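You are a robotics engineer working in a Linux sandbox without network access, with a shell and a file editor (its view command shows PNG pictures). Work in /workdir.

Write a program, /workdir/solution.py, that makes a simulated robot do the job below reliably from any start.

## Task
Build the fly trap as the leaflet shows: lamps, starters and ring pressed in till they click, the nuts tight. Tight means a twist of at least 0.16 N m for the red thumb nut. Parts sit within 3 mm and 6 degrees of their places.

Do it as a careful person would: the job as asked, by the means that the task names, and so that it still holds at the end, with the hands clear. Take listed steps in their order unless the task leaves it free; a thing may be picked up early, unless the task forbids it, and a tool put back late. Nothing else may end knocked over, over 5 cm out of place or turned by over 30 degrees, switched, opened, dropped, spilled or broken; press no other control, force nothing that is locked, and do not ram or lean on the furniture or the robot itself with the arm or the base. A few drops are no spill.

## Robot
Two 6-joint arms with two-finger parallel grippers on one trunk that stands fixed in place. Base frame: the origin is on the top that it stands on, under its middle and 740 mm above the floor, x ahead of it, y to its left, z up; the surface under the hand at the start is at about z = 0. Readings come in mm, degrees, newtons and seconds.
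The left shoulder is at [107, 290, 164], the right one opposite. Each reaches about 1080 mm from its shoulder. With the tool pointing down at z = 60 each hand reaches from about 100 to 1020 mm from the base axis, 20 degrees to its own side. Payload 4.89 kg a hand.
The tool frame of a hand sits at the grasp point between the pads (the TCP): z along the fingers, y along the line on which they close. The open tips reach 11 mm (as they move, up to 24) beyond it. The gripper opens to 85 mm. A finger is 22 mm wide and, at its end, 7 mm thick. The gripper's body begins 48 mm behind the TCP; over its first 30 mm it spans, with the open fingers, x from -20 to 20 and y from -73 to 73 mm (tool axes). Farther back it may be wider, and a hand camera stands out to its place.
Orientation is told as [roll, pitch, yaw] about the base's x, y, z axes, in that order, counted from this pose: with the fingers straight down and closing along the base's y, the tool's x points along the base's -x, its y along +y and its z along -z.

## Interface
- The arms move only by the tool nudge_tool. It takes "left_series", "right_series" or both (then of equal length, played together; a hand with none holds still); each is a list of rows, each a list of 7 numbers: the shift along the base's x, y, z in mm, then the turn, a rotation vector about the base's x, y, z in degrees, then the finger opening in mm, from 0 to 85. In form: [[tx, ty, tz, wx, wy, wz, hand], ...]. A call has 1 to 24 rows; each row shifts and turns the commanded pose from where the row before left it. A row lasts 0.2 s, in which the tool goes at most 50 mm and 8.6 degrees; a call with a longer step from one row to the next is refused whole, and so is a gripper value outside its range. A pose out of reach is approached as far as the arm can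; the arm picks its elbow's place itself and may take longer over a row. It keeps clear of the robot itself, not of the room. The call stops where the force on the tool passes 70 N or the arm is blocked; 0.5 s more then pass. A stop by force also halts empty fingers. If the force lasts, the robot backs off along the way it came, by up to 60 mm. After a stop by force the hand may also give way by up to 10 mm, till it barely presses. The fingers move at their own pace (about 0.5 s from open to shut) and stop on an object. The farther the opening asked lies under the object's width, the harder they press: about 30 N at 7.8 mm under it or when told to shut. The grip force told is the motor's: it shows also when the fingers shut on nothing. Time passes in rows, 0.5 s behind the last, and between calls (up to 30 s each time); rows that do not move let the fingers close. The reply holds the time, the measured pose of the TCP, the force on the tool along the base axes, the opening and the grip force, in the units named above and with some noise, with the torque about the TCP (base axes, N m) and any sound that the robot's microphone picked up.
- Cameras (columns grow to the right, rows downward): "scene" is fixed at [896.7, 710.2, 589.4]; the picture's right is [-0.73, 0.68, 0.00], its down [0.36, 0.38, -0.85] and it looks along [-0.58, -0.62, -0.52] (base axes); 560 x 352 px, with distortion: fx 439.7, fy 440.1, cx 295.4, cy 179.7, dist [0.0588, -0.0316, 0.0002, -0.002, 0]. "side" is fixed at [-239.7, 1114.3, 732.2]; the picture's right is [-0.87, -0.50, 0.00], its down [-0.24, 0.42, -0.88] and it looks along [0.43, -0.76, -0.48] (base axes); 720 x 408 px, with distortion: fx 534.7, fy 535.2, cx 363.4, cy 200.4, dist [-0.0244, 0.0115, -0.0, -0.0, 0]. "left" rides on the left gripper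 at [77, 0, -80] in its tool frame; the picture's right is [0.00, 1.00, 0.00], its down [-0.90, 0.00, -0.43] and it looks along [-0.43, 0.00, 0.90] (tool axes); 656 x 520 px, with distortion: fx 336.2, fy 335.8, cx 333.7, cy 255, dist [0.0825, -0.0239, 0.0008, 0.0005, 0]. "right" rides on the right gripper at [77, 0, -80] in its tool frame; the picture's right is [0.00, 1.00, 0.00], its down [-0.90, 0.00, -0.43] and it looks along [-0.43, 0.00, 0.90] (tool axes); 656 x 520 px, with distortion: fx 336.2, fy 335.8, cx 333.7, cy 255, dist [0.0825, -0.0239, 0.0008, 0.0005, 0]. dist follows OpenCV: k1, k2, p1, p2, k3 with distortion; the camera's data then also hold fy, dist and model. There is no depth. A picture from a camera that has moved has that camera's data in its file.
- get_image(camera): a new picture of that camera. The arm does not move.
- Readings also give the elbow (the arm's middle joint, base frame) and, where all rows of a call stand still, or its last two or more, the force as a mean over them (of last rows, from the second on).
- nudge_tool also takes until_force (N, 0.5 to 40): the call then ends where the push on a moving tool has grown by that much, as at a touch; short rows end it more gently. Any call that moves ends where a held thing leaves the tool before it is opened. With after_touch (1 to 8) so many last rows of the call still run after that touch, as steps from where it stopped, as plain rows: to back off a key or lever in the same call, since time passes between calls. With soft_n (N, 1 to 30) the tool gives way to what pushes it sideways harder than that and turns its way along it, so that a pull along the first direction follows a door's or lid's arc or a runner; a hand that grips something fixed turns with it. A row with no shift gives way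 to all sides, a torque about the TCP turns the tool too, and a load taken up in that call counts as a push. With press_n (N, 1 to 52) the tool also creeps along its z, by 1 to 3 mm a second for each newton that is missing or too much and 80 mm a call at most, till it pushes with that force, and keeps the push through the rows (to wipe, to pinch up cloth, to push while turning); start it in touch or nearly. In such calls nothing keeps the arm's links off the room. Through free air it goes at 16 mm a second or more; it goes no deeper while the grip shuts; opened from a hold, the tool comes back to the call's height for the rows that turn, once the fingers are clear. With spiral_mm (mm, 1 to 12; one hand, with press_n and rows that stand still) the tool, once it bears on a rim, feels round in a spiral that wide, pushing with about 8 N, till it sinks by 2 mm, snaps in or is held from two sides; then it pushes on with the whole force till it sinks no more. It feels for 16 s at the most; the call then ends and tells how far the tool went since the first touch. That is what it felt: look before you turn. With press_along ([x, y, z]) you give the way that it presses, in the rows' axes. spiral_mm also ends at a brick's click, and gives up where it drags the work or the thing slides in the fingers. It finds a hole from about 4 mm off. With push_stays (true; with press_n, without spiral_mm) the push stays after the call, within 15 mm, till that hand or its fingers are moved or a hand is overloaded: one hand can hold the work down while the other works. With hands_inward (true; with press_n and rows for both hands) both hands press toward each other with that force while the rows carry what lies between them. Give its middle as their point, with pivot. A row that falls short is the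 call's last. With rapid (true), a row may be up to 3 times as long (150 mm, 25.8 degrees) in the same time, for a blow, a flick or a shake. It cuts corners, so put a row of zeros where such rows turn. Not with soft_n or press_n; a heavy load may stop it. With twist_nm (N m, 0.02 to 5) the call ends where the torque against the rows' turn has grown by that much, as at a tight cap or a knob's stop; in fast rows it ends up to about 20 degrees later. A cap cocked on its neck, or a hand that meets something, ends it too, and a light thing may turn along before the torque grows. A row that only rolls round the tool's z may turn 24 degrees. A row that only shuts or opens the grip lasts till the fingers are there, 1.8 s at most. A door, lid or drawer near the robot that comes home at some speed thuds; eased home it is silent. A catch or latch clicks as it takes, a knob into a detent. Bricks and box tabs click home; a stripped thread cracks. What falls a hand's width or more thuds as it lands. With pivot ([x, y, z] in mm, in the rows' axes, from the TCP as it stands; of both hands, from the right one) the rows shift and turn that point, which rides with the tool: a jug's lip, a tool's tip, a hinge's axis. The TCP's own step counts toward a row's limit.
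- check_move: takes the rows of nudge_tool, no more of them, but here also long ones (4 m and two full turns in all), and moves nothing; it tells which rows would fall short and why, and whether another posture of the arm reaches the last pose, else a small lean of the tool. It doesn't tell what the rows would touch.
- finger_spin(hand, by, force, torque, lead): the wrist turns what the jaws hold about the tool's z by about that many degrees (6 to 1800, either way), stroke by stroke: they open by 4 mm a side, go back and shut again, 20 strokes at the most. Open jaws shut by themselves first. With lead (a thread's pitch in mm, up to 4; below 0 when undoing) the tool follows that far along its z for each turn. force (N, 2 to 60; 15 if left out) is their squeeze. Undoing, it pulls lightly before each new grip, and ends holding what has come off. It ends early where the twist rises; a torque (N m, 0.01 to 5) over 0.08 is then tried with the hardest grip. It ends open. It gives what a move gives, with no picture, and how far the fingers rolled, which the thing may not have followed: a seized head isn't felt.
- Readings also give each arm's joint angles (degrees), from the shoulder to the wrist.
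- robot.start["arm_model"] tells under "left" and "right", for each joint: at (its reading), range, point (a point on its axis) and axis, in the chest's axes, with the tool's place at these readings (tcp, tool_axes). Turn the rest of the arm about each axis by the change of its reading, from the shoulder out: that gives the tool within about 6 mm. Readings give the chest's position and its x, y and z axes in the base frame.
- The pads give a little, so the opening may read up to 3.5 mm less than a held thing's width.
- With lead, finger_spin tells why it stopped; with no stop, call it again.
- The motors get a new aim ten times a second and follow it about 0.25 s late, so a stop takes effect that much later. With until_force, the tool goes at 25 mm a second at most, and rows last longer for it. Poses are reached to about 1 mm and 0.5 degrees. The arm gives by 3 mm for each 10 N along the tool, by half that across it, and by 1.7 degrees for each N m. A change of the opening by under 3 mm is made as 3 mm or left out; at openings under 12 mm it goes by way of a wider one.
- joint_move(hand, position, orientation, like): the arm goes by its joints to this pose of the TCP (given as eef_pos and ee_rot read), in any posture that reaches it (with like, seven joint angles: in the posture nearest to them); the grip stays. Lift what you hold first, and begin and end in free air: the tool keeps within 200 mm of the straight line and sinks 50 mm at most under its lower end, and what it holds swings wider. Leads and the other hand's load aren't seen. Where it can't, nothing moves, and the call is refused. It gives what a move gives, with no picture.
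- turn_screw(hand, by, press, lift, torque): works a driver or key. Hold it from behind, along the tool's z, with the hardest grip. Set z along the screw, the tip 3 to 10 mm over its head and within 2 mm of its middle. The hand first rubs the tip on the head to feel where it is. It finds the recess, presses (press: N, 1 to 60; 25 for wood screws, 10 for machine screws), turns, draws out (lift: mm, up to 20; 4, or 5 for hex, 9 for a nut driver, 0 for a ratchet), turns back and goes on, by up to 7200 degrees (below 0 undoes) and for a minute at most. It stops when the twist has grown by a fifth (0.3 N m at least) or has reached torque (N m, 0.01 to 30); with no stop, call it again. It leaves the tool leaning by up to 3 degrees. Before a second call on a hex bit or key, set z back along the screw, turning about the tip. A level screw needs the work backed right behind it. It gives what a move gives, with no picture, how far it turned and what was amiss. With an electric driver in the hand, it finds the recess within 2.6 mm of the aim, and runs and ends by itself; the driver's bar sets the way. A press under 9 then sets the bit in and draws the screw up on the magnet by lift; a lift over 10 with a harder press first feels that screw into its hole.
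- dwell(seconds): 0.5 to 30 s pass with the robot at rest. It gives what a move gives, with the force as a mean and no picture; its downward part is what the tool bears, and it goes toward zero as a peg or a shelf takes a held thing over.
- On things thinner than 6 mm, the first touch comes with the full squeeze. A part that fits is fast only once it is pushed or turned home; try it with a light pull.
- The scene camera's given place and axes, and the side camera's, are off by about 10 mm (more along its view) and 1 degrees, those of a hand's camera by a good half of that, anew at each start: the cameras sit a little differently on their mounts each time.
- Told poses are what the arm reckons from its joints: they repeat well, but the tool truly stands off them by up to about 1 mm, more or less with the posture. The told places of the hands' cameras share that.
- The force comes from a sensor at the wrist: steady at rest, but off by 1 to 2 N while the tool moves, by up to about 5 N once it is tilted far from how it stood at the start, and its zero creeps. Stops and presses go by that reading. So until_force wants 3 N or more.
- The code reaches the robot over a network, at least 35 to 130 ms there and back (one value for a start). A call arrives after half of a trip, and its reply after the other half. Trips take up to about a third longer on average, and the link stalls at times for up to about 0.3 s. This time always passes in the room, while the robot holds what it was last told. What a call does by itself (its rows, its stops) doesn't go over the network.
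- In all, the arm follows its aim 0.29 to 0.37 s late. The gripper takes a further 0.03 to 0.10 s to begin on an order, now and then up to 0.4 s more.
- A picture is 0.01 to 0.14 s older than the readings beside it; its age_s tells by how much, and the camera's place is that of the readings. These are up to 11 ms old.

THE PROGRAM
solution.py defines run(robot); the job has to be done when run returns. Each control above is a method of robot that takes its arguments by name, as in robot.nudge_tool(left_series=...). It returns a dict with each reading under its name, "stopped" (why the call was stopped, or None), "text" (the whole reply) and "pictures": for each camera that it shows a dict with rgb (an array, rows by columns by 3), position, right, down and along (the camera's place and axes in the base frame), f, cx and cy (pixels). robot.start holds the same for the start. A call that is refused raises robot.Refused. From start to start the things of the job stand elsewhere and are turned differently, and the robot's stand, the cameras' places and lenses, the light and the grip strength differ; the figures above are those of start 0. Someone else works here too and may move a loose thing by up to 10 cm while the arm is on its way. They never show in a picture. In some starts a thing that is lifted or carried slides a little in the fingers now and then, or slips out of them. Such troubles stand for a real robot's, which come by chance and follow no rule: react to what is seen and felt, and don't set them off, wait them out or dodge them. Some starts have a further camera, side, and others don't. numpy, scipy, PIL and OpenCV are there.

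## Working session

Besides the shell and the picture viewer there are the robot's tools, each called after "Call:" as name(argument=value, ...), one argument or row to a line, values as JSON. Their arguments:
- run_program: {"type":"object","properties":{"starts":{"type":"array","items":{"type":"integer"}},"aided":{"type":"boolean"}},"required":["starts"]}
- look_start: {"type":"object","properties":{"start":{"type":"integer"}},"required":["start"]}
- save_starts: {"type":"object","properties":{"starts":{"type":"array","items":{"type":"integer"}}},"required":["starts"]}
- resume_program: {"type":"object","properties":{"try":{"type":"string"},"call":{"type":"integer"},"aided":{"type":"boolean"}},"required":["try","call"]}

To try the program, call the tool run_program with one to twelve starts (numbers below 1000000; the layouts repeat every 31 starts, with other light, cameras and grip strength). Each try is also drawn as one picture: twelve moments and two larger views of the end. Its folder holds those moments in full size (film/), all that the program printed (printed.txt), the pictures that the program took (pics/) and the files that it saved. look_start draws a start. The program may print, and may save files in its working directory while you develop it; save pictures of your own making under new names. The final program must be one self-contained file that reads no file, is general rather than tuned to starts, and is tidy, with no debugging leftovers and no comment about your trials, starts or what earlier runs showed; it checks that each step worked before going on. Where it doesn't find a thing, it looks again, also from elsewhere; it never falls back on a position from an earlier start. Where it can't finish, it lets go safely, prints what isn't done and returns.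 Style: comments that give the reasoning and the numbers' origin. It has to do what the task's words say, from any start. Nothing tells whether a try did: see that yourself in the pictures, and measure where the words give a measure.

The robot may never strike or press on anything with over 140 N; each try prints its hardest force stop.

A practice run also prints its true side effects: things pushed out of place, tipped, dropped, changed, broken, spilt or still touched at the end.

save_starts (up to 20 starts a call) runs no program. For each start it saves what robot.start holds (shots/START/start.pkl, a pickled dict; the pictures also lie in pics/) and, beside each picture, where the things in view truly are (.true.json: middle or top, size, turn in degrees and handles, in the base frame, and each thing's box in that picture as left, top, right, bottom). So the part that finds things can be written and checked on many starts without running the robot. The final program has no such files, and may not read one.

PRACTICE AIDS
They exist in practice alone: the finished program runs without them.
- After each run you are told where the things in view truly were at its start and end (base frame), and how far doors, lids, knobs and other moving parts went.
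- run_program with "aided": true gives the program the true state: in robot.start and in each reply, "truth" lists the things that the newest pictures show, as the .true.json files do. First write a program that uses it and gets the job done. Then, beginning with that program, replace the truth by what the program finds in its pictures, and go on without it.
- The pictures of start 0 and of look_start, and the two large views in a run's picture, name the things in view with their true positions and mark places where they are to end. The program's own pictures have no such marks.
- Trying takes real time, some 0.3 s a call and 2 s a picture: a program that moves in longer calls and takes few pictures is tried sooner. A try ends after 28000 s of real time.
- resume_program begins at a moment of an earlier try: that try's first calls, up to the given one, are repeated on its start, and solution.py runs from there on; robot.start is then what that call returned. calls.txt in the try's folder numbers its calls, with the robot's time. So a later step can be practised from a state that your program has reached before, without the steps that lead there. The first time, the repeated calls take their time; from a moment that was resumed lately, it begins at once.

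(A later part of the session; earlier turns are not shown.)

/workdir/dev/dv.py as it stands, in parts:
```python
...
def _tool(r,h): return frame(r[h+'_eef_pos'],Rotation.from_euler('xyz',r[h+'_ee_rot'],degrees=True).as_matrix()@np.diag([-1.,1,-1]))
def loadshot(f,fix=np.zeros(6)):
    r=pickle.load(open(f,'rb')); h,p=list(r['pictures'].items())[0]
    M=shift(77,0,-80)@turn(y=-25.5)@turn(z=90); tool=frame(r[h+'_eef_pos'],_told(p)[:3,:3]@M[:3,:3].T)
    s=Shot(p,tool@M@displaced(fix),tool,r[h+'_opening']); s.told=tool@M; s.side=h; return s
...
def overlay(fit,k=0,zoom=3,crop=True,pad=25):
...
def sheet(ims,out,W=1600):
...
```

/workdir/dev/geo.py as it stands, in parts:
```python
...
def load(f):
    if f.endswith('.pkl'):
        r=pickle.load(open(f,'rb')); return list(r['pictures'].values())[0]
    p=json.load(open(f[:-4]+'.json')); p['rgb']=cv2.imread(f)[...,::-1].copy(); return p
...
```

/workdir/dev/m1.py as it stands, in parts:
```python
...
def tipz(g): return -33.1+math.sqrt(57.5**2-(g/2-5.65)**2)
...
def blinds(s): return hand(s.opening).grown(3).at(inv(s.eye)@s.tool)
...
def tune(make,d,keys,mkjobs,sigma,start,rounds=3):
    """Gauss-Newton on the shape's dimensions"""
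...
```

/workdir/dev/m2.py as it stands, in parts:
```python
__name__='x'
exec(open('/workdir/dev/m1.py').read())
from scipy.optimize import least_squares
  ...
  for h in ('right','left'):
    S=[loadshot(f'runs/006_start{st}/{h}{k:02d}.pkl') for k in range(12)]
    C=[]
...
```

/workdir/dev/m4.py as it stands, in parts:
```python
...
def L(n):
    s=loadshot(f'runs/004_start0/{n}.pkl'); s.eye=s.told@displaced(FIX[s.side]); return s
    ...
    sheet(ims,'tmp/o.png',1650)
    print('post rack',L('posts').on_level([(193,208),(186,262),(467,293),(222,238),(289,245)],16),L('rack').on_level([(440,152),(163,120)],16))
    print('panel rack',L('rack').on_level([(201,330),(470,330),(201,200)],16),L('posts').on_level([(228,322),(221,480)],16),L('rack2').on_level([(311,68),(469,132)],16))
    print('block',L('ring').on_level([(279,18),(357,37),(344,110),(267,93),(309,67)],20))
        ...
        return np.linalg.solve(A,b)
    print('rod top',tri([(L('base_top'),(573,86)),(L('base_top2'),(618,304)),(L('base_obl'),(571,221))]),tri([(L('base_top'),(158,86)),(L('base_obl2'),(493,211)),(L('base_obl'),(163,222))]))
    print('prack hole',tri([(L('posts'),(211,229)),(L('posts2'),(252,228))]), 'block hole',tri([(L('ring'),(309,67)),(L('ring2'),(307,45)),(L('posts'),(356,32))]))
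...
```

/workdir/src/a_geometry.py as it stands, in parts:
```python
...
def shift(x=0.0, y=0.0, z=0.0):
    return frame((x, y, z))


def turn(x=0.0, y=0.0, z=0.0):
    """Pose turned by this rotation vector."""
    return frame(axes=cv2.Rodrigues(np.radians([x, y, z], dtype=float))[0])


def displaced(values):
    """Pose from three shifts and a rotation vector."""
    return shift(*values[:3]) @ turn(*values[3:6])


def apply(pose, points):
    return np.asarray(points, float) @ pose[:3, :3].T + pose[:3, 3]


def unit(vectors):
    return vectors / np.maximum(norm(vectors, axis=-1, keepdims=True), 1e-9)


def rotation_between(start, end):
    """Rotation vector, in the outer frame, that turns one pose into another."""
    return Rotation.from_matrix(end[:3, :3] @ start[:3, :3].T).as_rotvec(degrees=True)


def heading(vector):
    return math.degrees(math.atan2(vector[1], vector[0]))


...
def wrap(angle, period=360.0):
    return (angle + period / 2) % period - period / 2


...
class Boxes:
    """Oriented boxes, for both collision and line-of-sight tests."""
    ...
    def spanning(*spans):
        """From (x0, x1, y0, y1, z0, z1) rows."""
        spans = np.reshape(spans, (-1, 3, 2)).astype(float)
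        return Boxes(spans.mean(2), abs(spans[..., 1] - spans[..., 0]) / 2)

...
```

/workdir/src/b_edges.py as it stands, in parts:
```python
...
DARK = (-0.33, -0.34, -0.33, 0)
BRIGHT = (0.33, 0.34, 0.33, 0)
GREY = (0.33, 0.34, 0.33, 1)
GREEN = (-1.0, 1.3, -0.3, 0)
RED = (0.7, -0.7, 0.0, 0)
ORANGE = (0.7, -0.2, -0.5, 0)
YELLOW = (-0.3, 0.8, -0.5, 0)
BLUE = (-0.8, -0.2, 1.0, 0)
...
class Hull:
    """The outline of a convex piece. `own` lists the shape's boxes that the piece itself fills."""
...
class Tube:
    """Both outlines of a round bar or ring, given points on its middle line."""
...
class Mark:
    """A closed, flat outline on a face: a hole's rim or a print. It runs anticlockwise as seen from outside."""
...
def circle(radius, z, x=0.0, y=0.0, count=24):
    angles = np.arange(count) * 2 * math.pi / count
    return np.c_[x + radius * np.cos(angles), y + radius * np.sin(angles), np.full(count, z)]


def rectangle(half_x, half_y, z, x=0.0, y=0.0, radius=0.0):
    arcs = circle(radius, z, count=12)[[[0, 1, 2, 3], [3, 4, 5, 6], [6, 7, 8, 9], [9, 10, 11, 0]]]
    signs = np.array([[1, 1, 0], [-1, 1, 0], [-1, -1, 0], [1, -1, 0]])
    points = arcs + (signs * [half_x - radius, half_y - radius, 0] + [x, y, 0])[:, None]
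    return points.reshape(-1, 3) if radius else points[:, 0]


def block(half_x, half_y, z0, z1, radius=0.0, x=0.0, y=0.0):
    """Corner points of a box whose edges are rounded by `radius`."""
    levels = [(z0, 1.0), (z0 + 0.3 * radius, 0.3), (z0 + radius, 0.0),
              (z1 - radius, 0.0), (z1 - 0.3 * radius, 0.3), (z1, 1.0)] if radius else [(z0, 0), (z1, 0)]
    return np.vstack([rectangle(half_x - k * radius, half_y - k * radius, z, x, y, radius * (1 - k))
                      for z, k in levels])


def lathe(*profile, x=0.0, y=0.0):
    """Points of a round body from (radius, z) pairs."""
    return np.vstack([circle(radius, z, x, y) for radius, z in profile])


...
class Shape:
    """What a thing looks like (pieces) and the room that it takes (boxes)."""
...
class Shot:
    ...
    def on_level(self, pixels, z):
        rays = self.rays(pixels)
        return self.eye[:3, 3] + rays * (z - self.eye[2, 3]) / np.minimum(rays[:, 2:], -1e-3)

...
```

View /workdir/tmp/o.png

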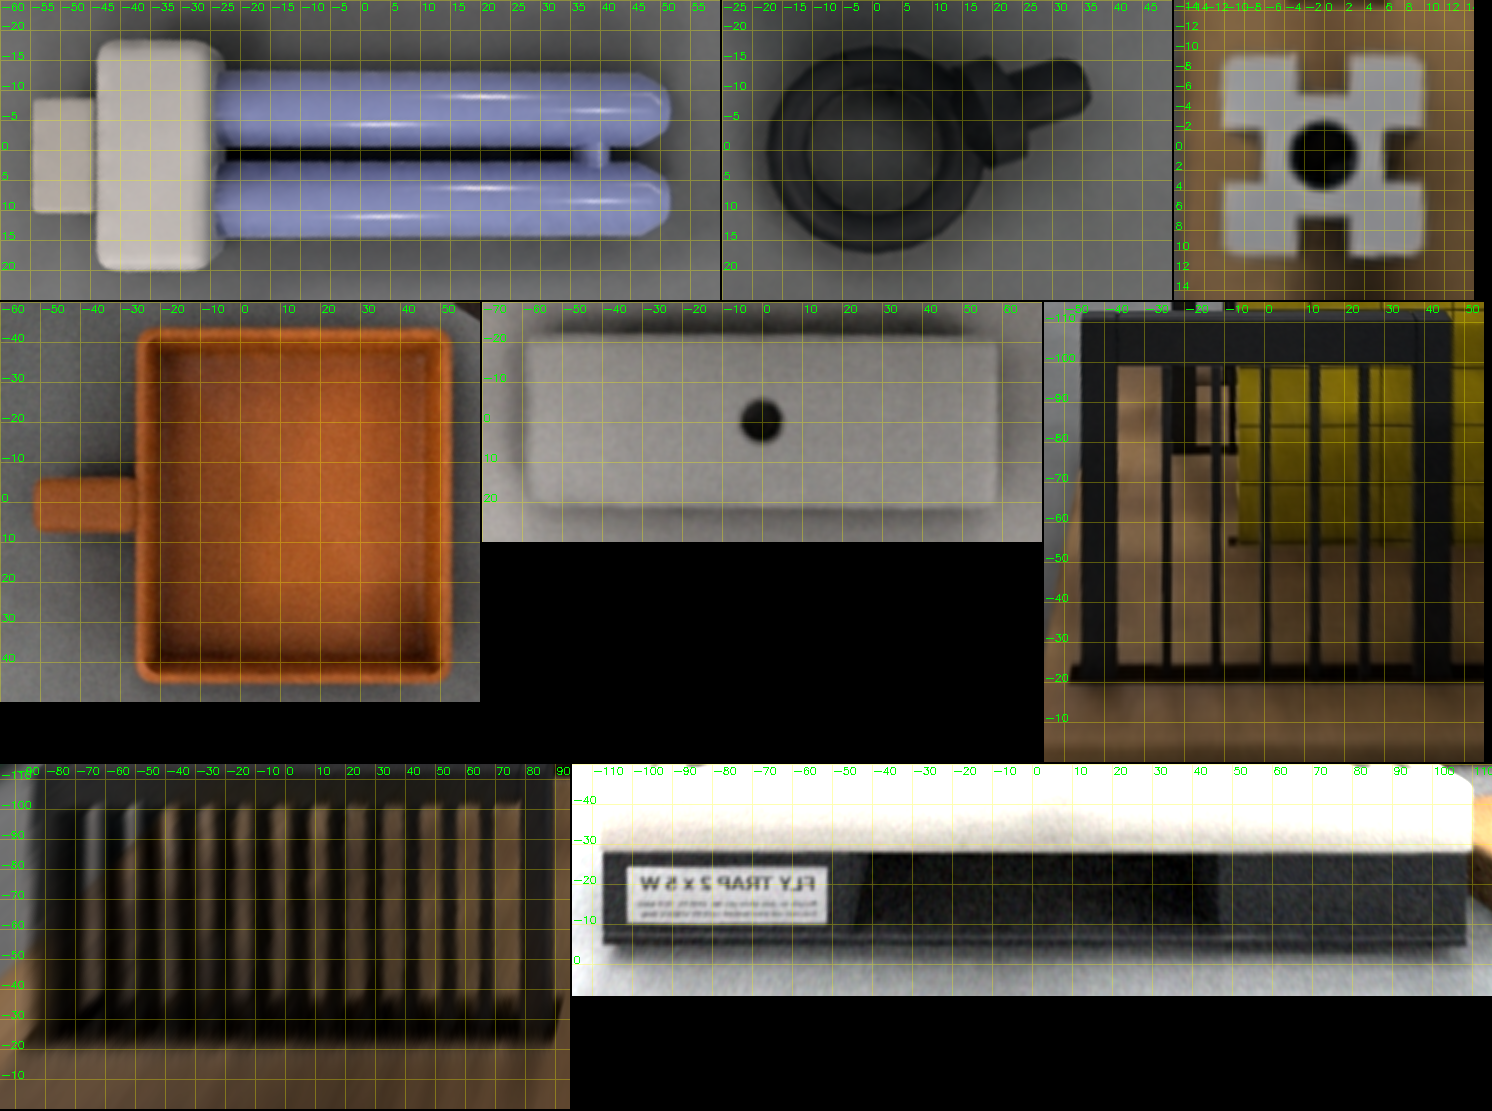

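```bash
cd /workdir; cat > dev/m5.py <<'E'
__name__='x'
exec(open('/workdir/dev/m1.py').read()); exec(open('/workdir/dev/m4.py').read())
def world(S,B): return lambda sh:[(s,sh,(lambda v,s=s:inv(s.eye)@B@displaced(v)),blinds(s)) for s in S]
def show(B,f): P=B@displaced(f.values); print('   pose',P[:3,3],'z axis',P[:3,2],'y',P[:3,1])
ims=[]
def lamp(d):
    P=[Hull(block(d['px'],d['py'],0,d['z1'],0.7),BRIGHT,[0]),Hull(block(d['cx'],d['cy'],d['z1'],d['z2'],2.5),BRIGHT,[1])]
    for k,s in enumerate((1,-1)): P.append(Hull(lathe((d['r'],d['z2']),(d['r'],96),(d['r']*.7,d['L']-1.5),(d['r']*.35,d['L']),y=s*d['ty']),BLUE,[2+k]))
    return Shape(P,Boxes.spanning((-6.5,6.5,-8.5,8.5,0,10),(-9.5,9.5,-18,18,10,27),(-5,5,2,12,27,102),(-5,5,-12,-2,27,102)))
B=shift(382,473,8.3)@turn(z=28)@turn(y=93)@shift(z=-51)
D=dict(px=6.5,py=8.5,z1=10,z2=27,cx=9.5,cy=18,r=6,ty=7.2,L=102)
f=tune(lamp,D,[k for k in D if k!='L'],world([L('lamp'),L('lamp2'),L('rack3'),L('posts')],B),[.3,3,3,3,1,.3],np.zeros(6)); show(B,f); ims.append(overlay(f,1,2))
def starter(d): return Shape([Hull(lathe((d['r']-d['c'],0),(d['r'],d['c']),(d['r'],d['L']-d['c2']),(d['r']-d['c2'],d['L'])),GREEN,[0])],Boxes.spanning((-10.5,10.5,-10.5,10.5,0,36)))
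B=shift(241,363,10.5)@turn(z=-93-90)@turn(y=90)@shift(z=-18); B=shift(241,363,10.5)@turn(z=-93)@turn(y=90)@shift(z=-18)
D=dict(r=10.5,c=1.,c2=1.,L=36)
f=tune(starter,D,list(D),world([L('starter'),L('posts')],B),[.3,3,3,3,.3,.1],np.zeros(6)); show(B,f); ims.append(overlay(f,0,2))
def ring(d):
    line=circle(d['R'],0,count=72)[:,[2,0,1]]+[0,0,d['c']]; line=line[line[:,2]>d['z2']+3]; line=np.roll(line,-np.argmax(norm(np.diff(line,axis=0),axis=1))-1,0)
    return Shape([Tube(line,d['r'],DARK,[2]),Hull(lathe((d['sr']-1.3,0),(d['sr'],2.5),(d['sr'],d['z1'])),DARK,[0]),Hull(lathe((d['cr'],d['z1']),(d['cr'],d['z2'])),DARK,[1])],
      Boxes.spanning((-4,4,-4.5,4.5,0,13),(-7,7,-8,8,13,18),(-3,3,-13,13,19,46)))
c=L('ring').on_level([232,180],6)[0]; B=shift(*c)@turn(z=-32-17)@turn(y=103)@shift(z=-32)
D=dict(R=14,r=3,c=32,sr=5,z1=13,z2=18,cr=9)
f=tune(ring,D,list(D),world([L('ring'),L('ring2')],B),[1,3,3,5,5,1],np.zeros(6),4); show(B,f); print((B@displaced(f.values)@shift(z=D['c']))[:3,3]); ims+=[overlay(f,0,3),overlay(f,1,3)]
def tray(d): return Shape([Hull(block(d['hx'],d['hy'],0,d['h'],3),ORANGE,[0]),Hull(block(d['l']/2,d['w'],d['z0'],d['z1'],1.5,x=-d['hx']-d['l']/2),ORANGE,[1])],Boxes.spanning((-40,40,-45,45,0,20),(-66,-40,-7,7,0,20)))
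B=shift(183,-118,0)@turn(z=-20)@shift(x=13); D=dict(hx=40,hy=45,h=20,l=26,w=7,z0=0,z1=20)
f=tune(tray,D,list(D),world([L('tray'),L('tray2'),L('base_obl2'),L('nuts')],B),[3,3,.2,.1,.1,3],np.zeros(6)); show(B,f); ims.append(overlay(f,1,2))
def roof(d):
    P=[Hull(block(d['hx'],d['hy'],0,d['t']),BRIGHT,[0]),Mark(circle(d['br'],d['h']),DARK,[0,1])]+[Mark(circle(d['r'],d['t'],a*d['px'],b*d['py']),DARK,[0]) for a in (1,-1) for b in (1,-1)]
    return Shape(P,Boxes.spanning((-72,72,-112,112,0,3),(-22,22,-60,60,3,23)))
B=shift(438,-331,0)@turn(z=-7); D=dict(hx=72,hy=112,t=3,h=23,br=5.3,r=3.8,px=53,py=93)
f=tune(roof,D,list(D),world([L('roof'),L('roof2'),L('nuts'),L('base_top2')],B),[3,3,.2,.1,.1,3],np.zeros(6)); show(B,f)
def nut(d): return Shape([Hull(lathe((d['r'],0),(d['r'],d['h'])),RED,[0]),Mark(circle(d['b'],d['h']),(-1,0,0,0),[0])],Boxes.spanning((-12,12,-12,12,0,15)))
B=shift(229,-443,0); D=dict(r=11.7,h=15,b=3)
f=tune(nut,D,list(D),world([L('nut'),L('nuts')],B),[3,3,.2,.1,.1,.1],np.zeros(6)); show(B,f); ims.append(overlay(f,0,3))
def post(d):
    h,g,e=d['h'],d['g'],d['e']; side=np.array([[h,-h+.5],[h,-g],[e,-g],[e,g],[h,g],[h,h-.5]]); pts=np.vstack([side@np.array([[c,s],[-s,c]]) for c,s in ((1,0),(0,1),(-1,0),(0,-1))])
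    return Shape([Mark(np.c_[pts,np.full(24,112)],GREY,[0]),Mark(circle(d['b'],112),DARK,[0])],Boxes.spanning((-10,10,-10,10,0,112)))
B=shift(335.5,255.5,16)@turn(z=-6); D=dict(h=10,g=2.7,e=6,b=3.5)
f=tune(post,D,list(D),world([L('posts'),L('rack'),L('rack3'),L('rack2')],B),[3,3,.2,.1,.1,3],np.zeros(6)); show(B,f); ims.append(overlay(f,0,3))
# fingers, over the calibrated cameras
CAL={(0,'right'):[-1.48,5.68,5.78,0.49,0.78,0.],(0,'left'):[0.12,6.05,12.57,0.2,-0.15,0.16],(31,'right'):[3.57,1.13,-8.54,-0.42,0.56,-0.03],(31,'left'):[-5.44,-1.18,14.8,-0.21,0.28,0.01],(62,'right'):[0.03,1.26,-1.67,-0.19,-0.02,-0.62],(62,'left'):[1.19,7.02,9.36,0.03,-0.01,0.64],(93,'right'):[-4.83,-3.25,-4.94,0.57,-0.28,-0.85],(93,'left'):[2.96,2.6,-0.36,-0.28,0.08,0.06]}
def pads(d,g):
    t=tipz(g)+d['dz']; 
    P=[Hull(block(d['w'],d['t']/2,t-37.5,t,0,y=s*(g/2+d['dy']+d['t']/2)),GREY,[k]) for k,s in enumerate((1,-1))]
    return Shape(P,Boxes.spanning(*[(-11,11,s*g/2,s*(g/2+7),t-38,t) for s in (1,-1)],*[(-10,10,s*(g/2+7),s*(g/2+14),t-38,t-3) for s in (1,-1)],*[(-19,19,s*(g/2+1),s*(g/2+30),t-60,t-38) for s in (1,-1)]))
for (st,h),fx in CAL.items():
    S=[loadshot(f'runs/006_start{st}/{h}{k:02d}.pkl',fx) for k in (0,1,3,6,8,9)]
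    D=dict(dz=0,w=11,t=7,dy=0)
    f=Fit([(s,pads(D,s.opening),(lambda v,s=s:inv(s.eye)@s.tool@displaced(v)),Boxes()) for s in S],[3,3,3,1,1,1]); print(st,h,f.values,np.round(f.shares,2))
ims+=[overlay(f,0,2)[:,:500],overlay(f,3,2)]
sheet(ims,'tmp/o.png')
E
python3 dev/m5.py
```

```text
{'px': 8.2, 'py': 8.85, 'z1': 9.32, 'z2': 27.35, 'cx': 8.77, 'cy': 18.06, 'r': 5.97, 'ty': 7.44, 'L': 102.0} [-0.08  0.56  0.47 -0.11 -0.34  0.04] 0.92
   pose [337.18 449.81  11.02] z axis [ 0.88  0.47 -0.05] y [-0.47  0.88  0.  ]
{'r': 10.56, 'c': 1.61, 'c2': 1.66, 'L': 36.29} [-0.12  0.45 -0.3   0.3  -0.02  0.  ] 1.0
   pose [242.4  381.25  10.62] z axis [-0.06 -1.    0.  ] y [ 1.   -0.06  0.  ]
{'R': 13.91, 'r': 3.34, 'c': 32.97, 'sr': 4.94, 'z1': 13.79, 'z2': 18.16, 'cr': 8.82} [ 1.11  1.43 -1.18  2.48 -1.43 -0.29] 0.87
   pose [ 85.24 249.59  12.38] z axis [ 0.61 -0.77 -0.2 ] y [ 0.78  0.62 -0.01]
[105.34 224.3    5.77]
{'hx': 40.23, 'hy': 45.22, 'h': 19.56, 'l': 25.74, 'w': 6.89, 'z0': 1.0, 'z1': 19.14} [ 0.39  0.82  0.13 -0.    0.    0.13] 0.84
   pose [ 195.86 -121.81    0.13] z axis [0. 0. 1.] y [ 0.34  0.94 -0.  ]
{'hx': 71.61, 'hy': 111.67, 't': 4.58, 'h': 23.12, 'br': 5.41, 'r': 3.48, 'px': 53.13, 'py': 92.73} [ 0.26 -0.29  0.22  0.03 -0.01  0.26] 0.78
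   pose [ 438.23 -331.32    0.22] z axis [-0. -0.  1.] y [0.12 0.99 0.  ]
{'r': 11.49, 'h': 13.73, 'b': 3.08} [ 0.39 -0.91  0.01 -0.   -0.   -0.  ] 0.88
   pose [ 229.39 -443.91    0.01] z axis [-0.  0.  1.] y [ 0.  1. -0.]
{'h': 10.01, 'g': 2.63, 'e': 6.06, 'b': 3.4} [ 0.44  0.07 -0.04 -0.   -0.   -0.14] 0.97
   pose [335.95 255.52  15.96] z axis [-0.  0.  1.] y [ 0.11  0.99 -0.  ]
0 right [ 0.31  0.29 -0.31  0.06  0.5  -0.19] [0.75 0.77 0.72 0.81 0.07 0.74]
0 left [0.08 0.35 0.2  0.07 0.03 0.15] [0.74 0.81 0.78 0.83 0.07 0.7 ]
31 right [ 0.05  0.16 -0.14  0.07  0.05 -0.21] [0.77 0.84 0.75 0.83 0.04 0.75]
31 left [-0.07 -0.16  0.17 -0.07  0.03 -0.13] [0.72 0.79 0.77 0.79 0.   0.71]
62 right [ 0.28  0.14 -0.13  0.07  0.37 -0.25] [0.74 0.79 0.66 0.82 0.08 0.76]
62 left [ 0.3  -0.09 -0.63  0.    0.07 -0.29] [0.72 0.81 0.78 0.79 0.07 0.66]
93 right [ 0.14  0.27 -0.27  0.05  0.36 -0.08] [0.76 0.8  0.72 0.83 0.   0.73]
93 left [-0.06  0.26  0.23  0.17 -0.36 -0.1 ] [0.76 0.82 0.82 0.85 0.04 0.7 ]
```

View /workdir/tmp/o.png

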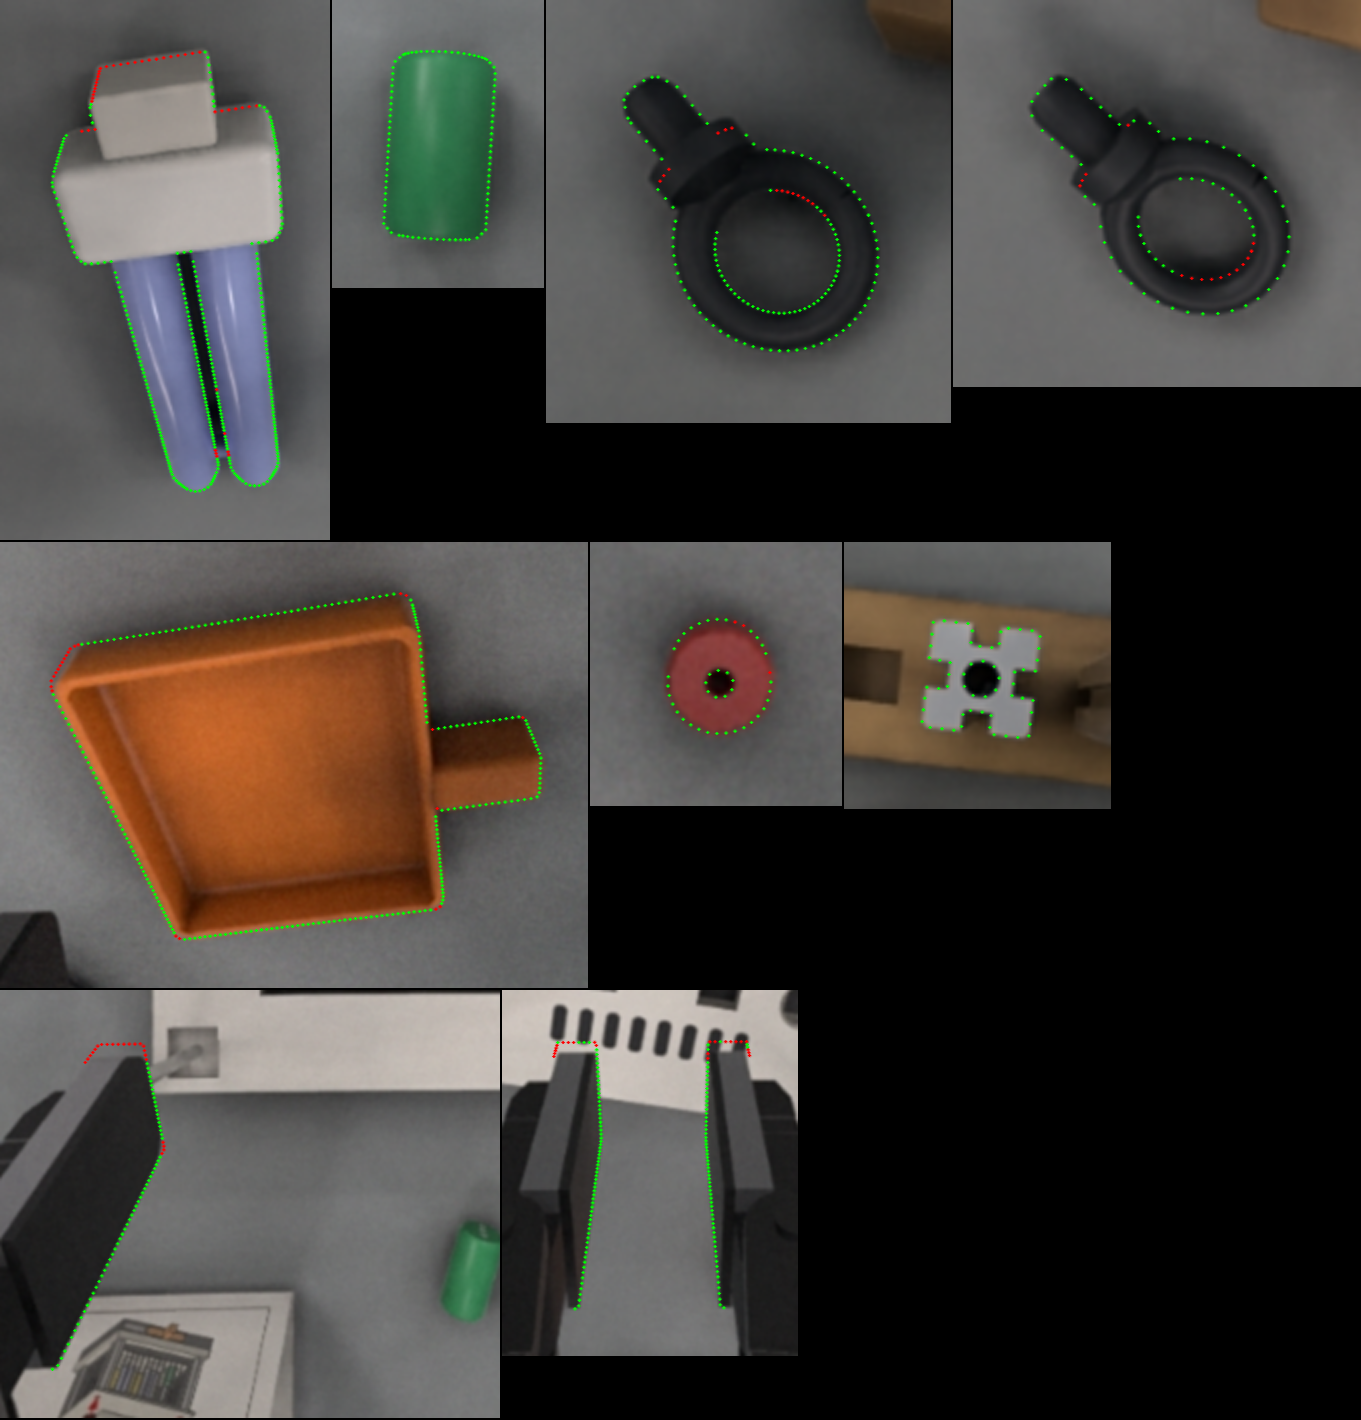

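```bash
cd /workdir
cat > src/c_shapes.py <<'E'
# ----------------------------------------------------------------------------
# The kit. All sizes were measured on it with the calibrated hand cameras.
# Each part's frame has z up as it stands in the trap, and the origin under its middle.
# The base's x points from the tray's opening to the card, its y along the long side.
# ----------------------------------------------------------------------------
DECK = 45.0
ROD_TOP = 170.0
RODS = [(x, y) for x in (53.0, -53.0) for y in (93.0, -93.0)]
SOCKET_X, LAMP_Y, STARTER_Y, SLOT_X = -8.0, 26.8, 66.0, 27.9
WOOD = (0.6, 0.0, -0.6, 0)


def base_shape():
    marks = [rectangle(8.8, 3.0, DECK, -34.0, (k - 3.5) * 11.73, 2.9) for k in range(8)]    # vents
    marks += [rectangle(7.05, 8.95, DECK, SOCKET_X, y) for y in (LAMP_Y, -LAMP_Y)]
    marks += [circle(11.5, DECK, SOCKET_X, y) for y in (STARTER_Y, -STARTER_Y)]
    marks += [rectangle(10.4, 10.4, DECK, x, y) for x, y in RODS]
    marks += [rectangle(1.5, 65.7, DECK, SLOT_X)]
    pieces = [Mark(mark, DARK, [0]) for mark in marks] + [Hull(block(70, 110, 27, DECK, 2), BRIGHT, [0])]
    pieces += [Hull(lathe((3, ROD_TOP - 14), (3, ROD_TOP), x=x, y=y), GREY, range(5)) for x, y in RODS]
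    rods = [(x - 3, x + 3, y - 3, y + 3, DECK, ROD_TOP) for x, y in RODS]
    return Shape(pieces, Boxes.spanning((-70, 70, -110, 110, 0, DECK), *rods))


def tray_shape():
    box = np.vstack([rectangle(40.1, 45.1, z, radius=4) for z in (0.3, 19.7)])
    return Shape([Hull(box, ORANGE, [0]), Hull(block(13, 7, 0.5, 19.5, 1.5, x=-53), ORANGE, [1])],
                 Boxes.spanning((-40, 40, -45, 45, 0, 20), (-66, -40, -7, 7, 0, 20)))


def lamp_shape():
    tubes = [Hull(lathe((6, 27.3), (6, 96), (4.2, 100.5), (2.1, 102), y=y), BLUE, [2]) for y in (7.4, -7.4)]
    return Shape([Hull(block(6.7, 8.6, 0, 9.5, 0.7), GREY, [0]), Hull(block(9.2, 18, 9.5, 27.3, 2.5), GREY, [1])]
                 + tubes, Boxes.spanning((-6.5, 6.5, -8.5, 8.5, 0, 9.5), (-9.5, 9.5, -18, 18, 9.5, 27.3),
                                         (-6, 6, -13.4, 13.4, 27.3, 102)))


def starter_shape():
    return Shape([Hull(lathe((9, 0), (10.55, 1.5), (10.55, 34.5), (9, 36)), GREEN, [0])],
                 Boxes.spanning((-10.5, 10.5, -10.5, 10.5, 0, 36)))


def ring_shape():
    angles = np.radians(np.arange(-50, 231, 4))
    line = np.c_[np.zeros(len(angles)), 13.9 * np.cos(angles), 33 + 13.9 * np.sin(angles)]
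    return Shape([Hull(lathe((3.7, 0), (5, 2.5), (5, 13.8)), DARK, [0]),
                  Hull(lathe((8.8, 13.8), (8.8, 18.2)), DARK, [1]), Tube(line, 3.3, DARK, [2])],
                 Boxes.spanning((-5, 5, -5, 5, 0, 13.8), (-8, 8, -8, 8, 13.8, 18.2), (-3.3, 3.3, -16, 16, 19.5, 50)))


def nut_shape():
    bore = (-1.0, 0.0, 0.0, 0)
    return Shape([Hull(lathe((11.6, 0.4), (11.6, 14.3)), RED, [0]), Mark(circle(3.1, 14.5), bore, [0]),
                  Mark(circle(3.1, 0)[::-1], bore, [0])], Boxes.spanning((-11, 11, -11, 11, 0, 15)))


def post_shape():
    side = np.array([[10, -9.5, 0], [10, -2.65, 0], [6, -2.65, 0], [6, 2.65, 0], [10, 2.65, 0], [10, 9.5, 0]])
    section = np.vstack([apply(turn(z=90 * k), side) for k in range(4)])
    ends = [Mark(section + 112 * Z, GREY, [0]), Mark(circle(3.4, 112), DARK, [0]),
            Mark(section[::-1], GREY, [0]), Mark(circle(3.4, 0)[::-1], DARK, [0])]
    return Shape(ends + [Hull(block(9.9, 9.9, 0, 112), GREY, [0])], Boxes.spanning((-10, 10, -10, 10, 0, 112)))


def panel_shape(thickness, width, height, tint):
    return Shape([Hull(block(thickness / 2, width / 2, 0, height), tint, [0])],
                 Boxes.spanning((-thickness / 2, thickness / 2, -width / 2, width / 2, 0, height)))


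def roof_shape():
    pieces = [Hull(block(71.8, 111.8, 0, 4), GREY, [0]), Mark(circle(5.4, 23), DARK, [0, 1])]
    pieces += [Mark(circle(3.5, 4, x, y), DARK, [0]) for x, y in RODS]
    return Shape(pieces, Boxes.spanning((-72, 72, -112, 112, 0, 4), (-22, 22, -60, 60, 4, 23)))


def board_shape(half_x, half_y, height):
    return Shape([Hull(block(half_x, half_y, 0, height, 2), WOOD, [0])],
                 Boxes.spanning((-half_x, half_x, -half_y, half_y, 0, height)))


def easel_shape():
    """The leaflet, 425 x 297 mm, leans back by 30 degrees from its lower edge; its stand fills the room behind."""
    sheet = apply(turn(y=30), block(1, 212.5, 0, 297))
    face = Boxes.spanning((0, 60, -213, 213, 30, 298), (0, 12, -213, 213, 0, 30)).at(turn(y=30))
    return Shape([Hull(sheet, BRIGHT, [0, 1, 2])], face + Boxes.spanning((65, 190, -213, 213, 0, 110)))


SHAPES = {
    "base": base_shape(), "tray": tray_shape(), "lamp": lamp_shape(), "starter": starter_shape(),
    "card": panel_shape(3, 130, 105, YELLOW), "post": post_shape(),
    "wide grille": panel_shape(4, 172, 106, DARK), "narrow grille": panel_shape(4, 92, 106, DARK),
    "roof": roof_shape(), "nut": nut_shape(), "ring": ring_shape(),
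    "panel rack": board_shape(67, 117, 20), "post rack": board_shape(24, 124, 16), "block": board_shape(18, 18, 18),
    "easel": easel_shape(),
}


class Thing:
    """A part or a piece of furniture. `on_base` is its pose in the base's frame once it is built in."""

    def __init__(self, kind, pose):
        self.kind, self.shape, self.pose = kind, SHAPES[kind], pose
        self.on_base = None

    def boxes(self):
        return self.shape.boxes.at(self.pose)

    def middle(self):
        corners = self.shape.boxes.corners()
        return apply(self.pose, (corners.min(0) + corners.max(0)) / 2)
E
cat > src/d_body.py <<'E'
# ----------------------------------------------------------------------------
# The robot's body. Link lengths and joint ranges come from robot.start["arm_model"],
# the gripper's outline from pictures of one hand taken by the other.
# ----------------------------------------------------------------------------
DOWN = np.diag([-1.0, 1.0, -1.0, 1.0])                      # the tool at roll, pitch, yaw 0
MOUNT = shift(77, 0, -80) @ turn(y=-25.5) @ turn(z=90)      # a hand camera's nominal pose in the tool frame
UPPER_ARM, FOREARM, SIDE_STEP, WRIST_LINK, WRIST_TO_TCP = 425.0, 392.0, 134.0, 100.0, 242.0
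# A few degrees inside the true ranges; the fifth joint also stays 25 degrees from its singular ends.
JOINT_LOW = np.array([-165, -90, 10, -60, 25, -170.0])
JOINT_HIGH = np.array([165, 108, 160, 268, 155, 170.0])
TABLE = (-40.0, 750.0, -640.0, 640.0)
# The wall along the table's right edge, and the camera mast between the arms, which leans back by 13 degrees.
ROOM = (Boxes.spanning((-1500, 1500, -900, -640, -100, 1500), (-105, 48, -48, 48, 0, 125))
        + Boxes.spanning((-22, 22, -22, 22, 0, 760)).at(shift(-5, 0, 110) @ turn(y=-13)))


def tip_reach(opening):
    """How far the fingertips stand beyond the TCP: they swing on 57.5 mm links, from 11 mm open to 24 mm shut."""
    return math.sqrt(57.5 ** 2 - (opening / 2 - 5.65) ** 2) - 33.1


def finger_boxes(opening):
    tip, inner = tip_reach(opening), opening / 2
    return Boxes.spanning(*[(-11, 11, s * inner, s * (inner + 13.5), tip - 38, tip) for s in (1, -1)])


def hand_boxes(opening):
    """The gripper behind its fingers: linkage, palm, body, and (last) the camera and the box opposite it."""
    tip, inner = tip_reach(opening), opening / 2
    linkage = [(-19, 19, s * inner, s * (inner + wide), tip - back, tip - front)
               for s in (1, -1) for wide, front, back in ((29, 38, 55), (42, 55, 72))]
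    return Boxes.spanning(*linkage, (-20, 20, -73, 73, -100, -48), (-38, 38, -38, 38, -165, -95),
                          (-62, -20, -19, 19, -120, -74), (30, 106, -19, 19, -130, -74))


def pads_shape(opening):
    """The two finger pads as the hand's own camera sees them; their front corners are cut off by 3 mm."""
    tip, inner = tip_reach(opening), opening / 2
    side = [(11, tip - 37.5), (11, tip - 3.5), (10, tip - 1), (7.5, tip)]
    pads = [Hull([(a * x, s * y, z) for x, z in side for a in (1, -1) for y in (inner, inner + 7)], GREY, [k])
            for k, s in enumerate((1, -1))]
    spans = [(-11, 11, s * inner, s * (inner + 7), tip - 38, tip) for s in (1, -1)]
    spans += [(-10, 10, s * (inner + 7), s * (inner + 14), tip - 38, tip - 3) for s in (1, -1)]
    return Shape(pads, Boxes.spanning(*spans) + hand_boxes(opening)[:4])


def balls_along(start, end, radius):
    count = 2 + int(norm(end - start) / (0.7 * radius))
    return np.c_[np.linspace(start, end, count), np.full(count, radius)]


class Posture:
    """An arm at given joint angles. `sign` is 1 for the left arm and -1 for its mirror image on the right."""

    def __init__(self, sign, joints):
        self.sign, self.joints = sign, np.array(joints, float)
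        pan, shoulder, elbow, wrist, bend, roll = self.joints
        swing = turn(z=-sign * pan)
        ahead, inward = swing[:3, 0], -sign * swing[:3, 1]
        pitched = swing @ turn(y=shoulder + elbow - wrist)
        self.tool = pitched @ turn(x=sign * (bend - 90)) @ turn(z=sign * roll) @ DOWN

        def leaning(angle):
            return math.sin(math.radians(angle)) * ahead + math.cos(math.radians(angle)) * Z

        root = np.array([60.0, 420.0 * sign, 164.0])
        knee = root + UPPER_ARM * leaning(shoulder)
        end = knee + FOREARM * leaning(shoulder + elbow)
        link, point = pitched[:3, 0], self.tool[:3, 2]
        centre = end + SIDE_STEP * inward + WRIST_LINK * link
        self.tool[:3, 3] = centre + WRIST_TO_TCP * point
        # Column, shoulder and upper arm; elbow and forearm; the three wrist housings.
        self.links = [(root - 150 * Z, root + 10 * Z, 66), (root, root + 145 * inward, 62),
                      (root + 138 * inward, knee + 138 * inward, 52),
                      (knee + 145 * inward, knee + 10 * inward, 60), (knee + 7 * inward, end + 7 * inward, 42),
                      (end - 10 * inward, end + SIDE_STEP * inward, 43),
                      (end + SIDE_STEP * inward - 20 * link, centre, 43), (centre - 20 * point, centre + 90 * point, 43)]

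    @staticmethod
    def reaching(sign, tool):
        """The elbow-up posture with the tool at this pose, or None."""
        wrist = tool[:3, 3] - WRIST_TO_TCP * tool[:3, 2] - [60.0, 420.0 * sign, 164.0]
        radius = math.hypot(wrist[0], wrist[1])
        if radius < SIDE_STEP + 25:
            return None
        swing = heading(wrist) + sign * math.degrees(math.asin(SIDE_STEP / radius))
        rest = turn(z=-swing) @ tool @ DOWN
        pitch = math.atan2(rest[0, 2], rest[2, 2])
        bend = -math.degrees(math.asin(np.clip(rest[1, 2], -1, 1)))
        roll = math.degrees(math.atan2(rest[1, 0], rest[1, 1]))
        out = math.sqrt(radius ** 2 - SIDE_STEP ** 2) - WRIST_LINK * math.cos(pitch)
        up = wrist[2] + WRIST_LINK * math.sin(pitch)
        cosine = (out ** 2 + up ** 2 - UPPER_ARM ** 2 - FOREARM ** 2) / (2 * UPPER_ARM * FOREARM)
        if abs(cosine) >= 1:
            return None
        elbow = math.acos(cosine)
        shoulder = math.atan2(out, up) - math.atan2(FOREARM * math.sin(elbow), UPPER_ARM + FOREARM * cosine)
        joints = np.array([wrap(-sign * swing), *np.degrees([shoulder, elbow, shoulder + elbow - pitch]),
                           90 + sign * bend, sign * roll])
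        return Posture(sign, joints) if ((joints > JOINT_LOW) & (joints < JOINT_HIGH)).all() else None

    def balls(self, first=0, last=8):
        return np.vstack([balls_along(*link) for link in self.links[first:last]])

    def boxes(self):
        """The links as boxes, to tell what they hide from a camera."""
        starts, ends, radii = (np.array(column, float) for column in zip(*self.links))
        along = unit(ends - starts)
        across = unit(np.cross(along, [0.48, 0.6, 0.64]))
        return Boxes((starts + ends) / 2, np.c_[radii, radii, norm(ends - starts, axis=1) / 2 + radii],
                     np.stack([across, np.cross(along, across), along], axis=2))


def ball_gap(one, two):
    return (norm(one[:, None, :3] - two[None, :, :3], axis=2) - one[:, None, 3] - two[None, :, 3]).min()
E
python3 - <<'E'
exec(open('/workdir/dev/dv.py').read())
import re,ast
for l in list(open('/workdir/runs/004_start0/printed.txt'))[::3]:
    m=re.match(r'(\w+) (\[.*?\]) (\[.*?\]) (\[.*?\])',l)
    r=pickle.load(open(f'/workdir/runs/004_start0/{m[1]}.pkl','rb')); h=list(r['pictures'])[0]; s=1 if h=='left' else -1
    q=np.delete(ast.literal_eval(m[4]),2); T=_tool(r,h); P=Posture(s,q); I=Posture.reaching(s,T)
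    print(m[1],P.tool[:3,3]-T[:3,3],rotation_between(P.tool,T),I.joints-q)
E
```

```text
base_top [-0.02 -0.03  0.4 ] [ 0.03  0.04 -0.02] [-0.02  0.02  0.03  0.03 -0.04 -0.01]
base_obl2 [-0.69  0.13 -0.65] [ 0.03 -0.07  0.  ] [-0.05 -0.01 -0.07 -0.    0.01 -0.05]
roof2 [ 0.05 -0.07  0.39] [ 0.04  0.06 -0.03] [-0.01  0.06  0.01  0.01 -0.03  0.03]
tray [0.43 0.35 0.26] [-0.09  0.06  0.02] [ 0.02  0.02  0.02 -0.05  0.04  0.01]
posts2 [-0.14 -0.28  0.34] [ 0.05 -0.03  0.1 ] [-0.01  0.03  0.04  0.09  0.06  0.09]
rack3 [-0.19  0.01  0.19] [-0.01  0.   -0.07] [-0.03  0.03  0.02  0.04 -0.04 -0.09]
starter [-0.01 -0.12 -0.25] [ 0.05 -0.03 -0.04] [ 0.03 -0.05 -0.01 -0.04  0.05 -0.  ]
ring2 [-0.06 -0.31  0.4 ] [0.05 0.03 0.09] [-0.06 -0.    0.04  0.    0.04  0.04]
```

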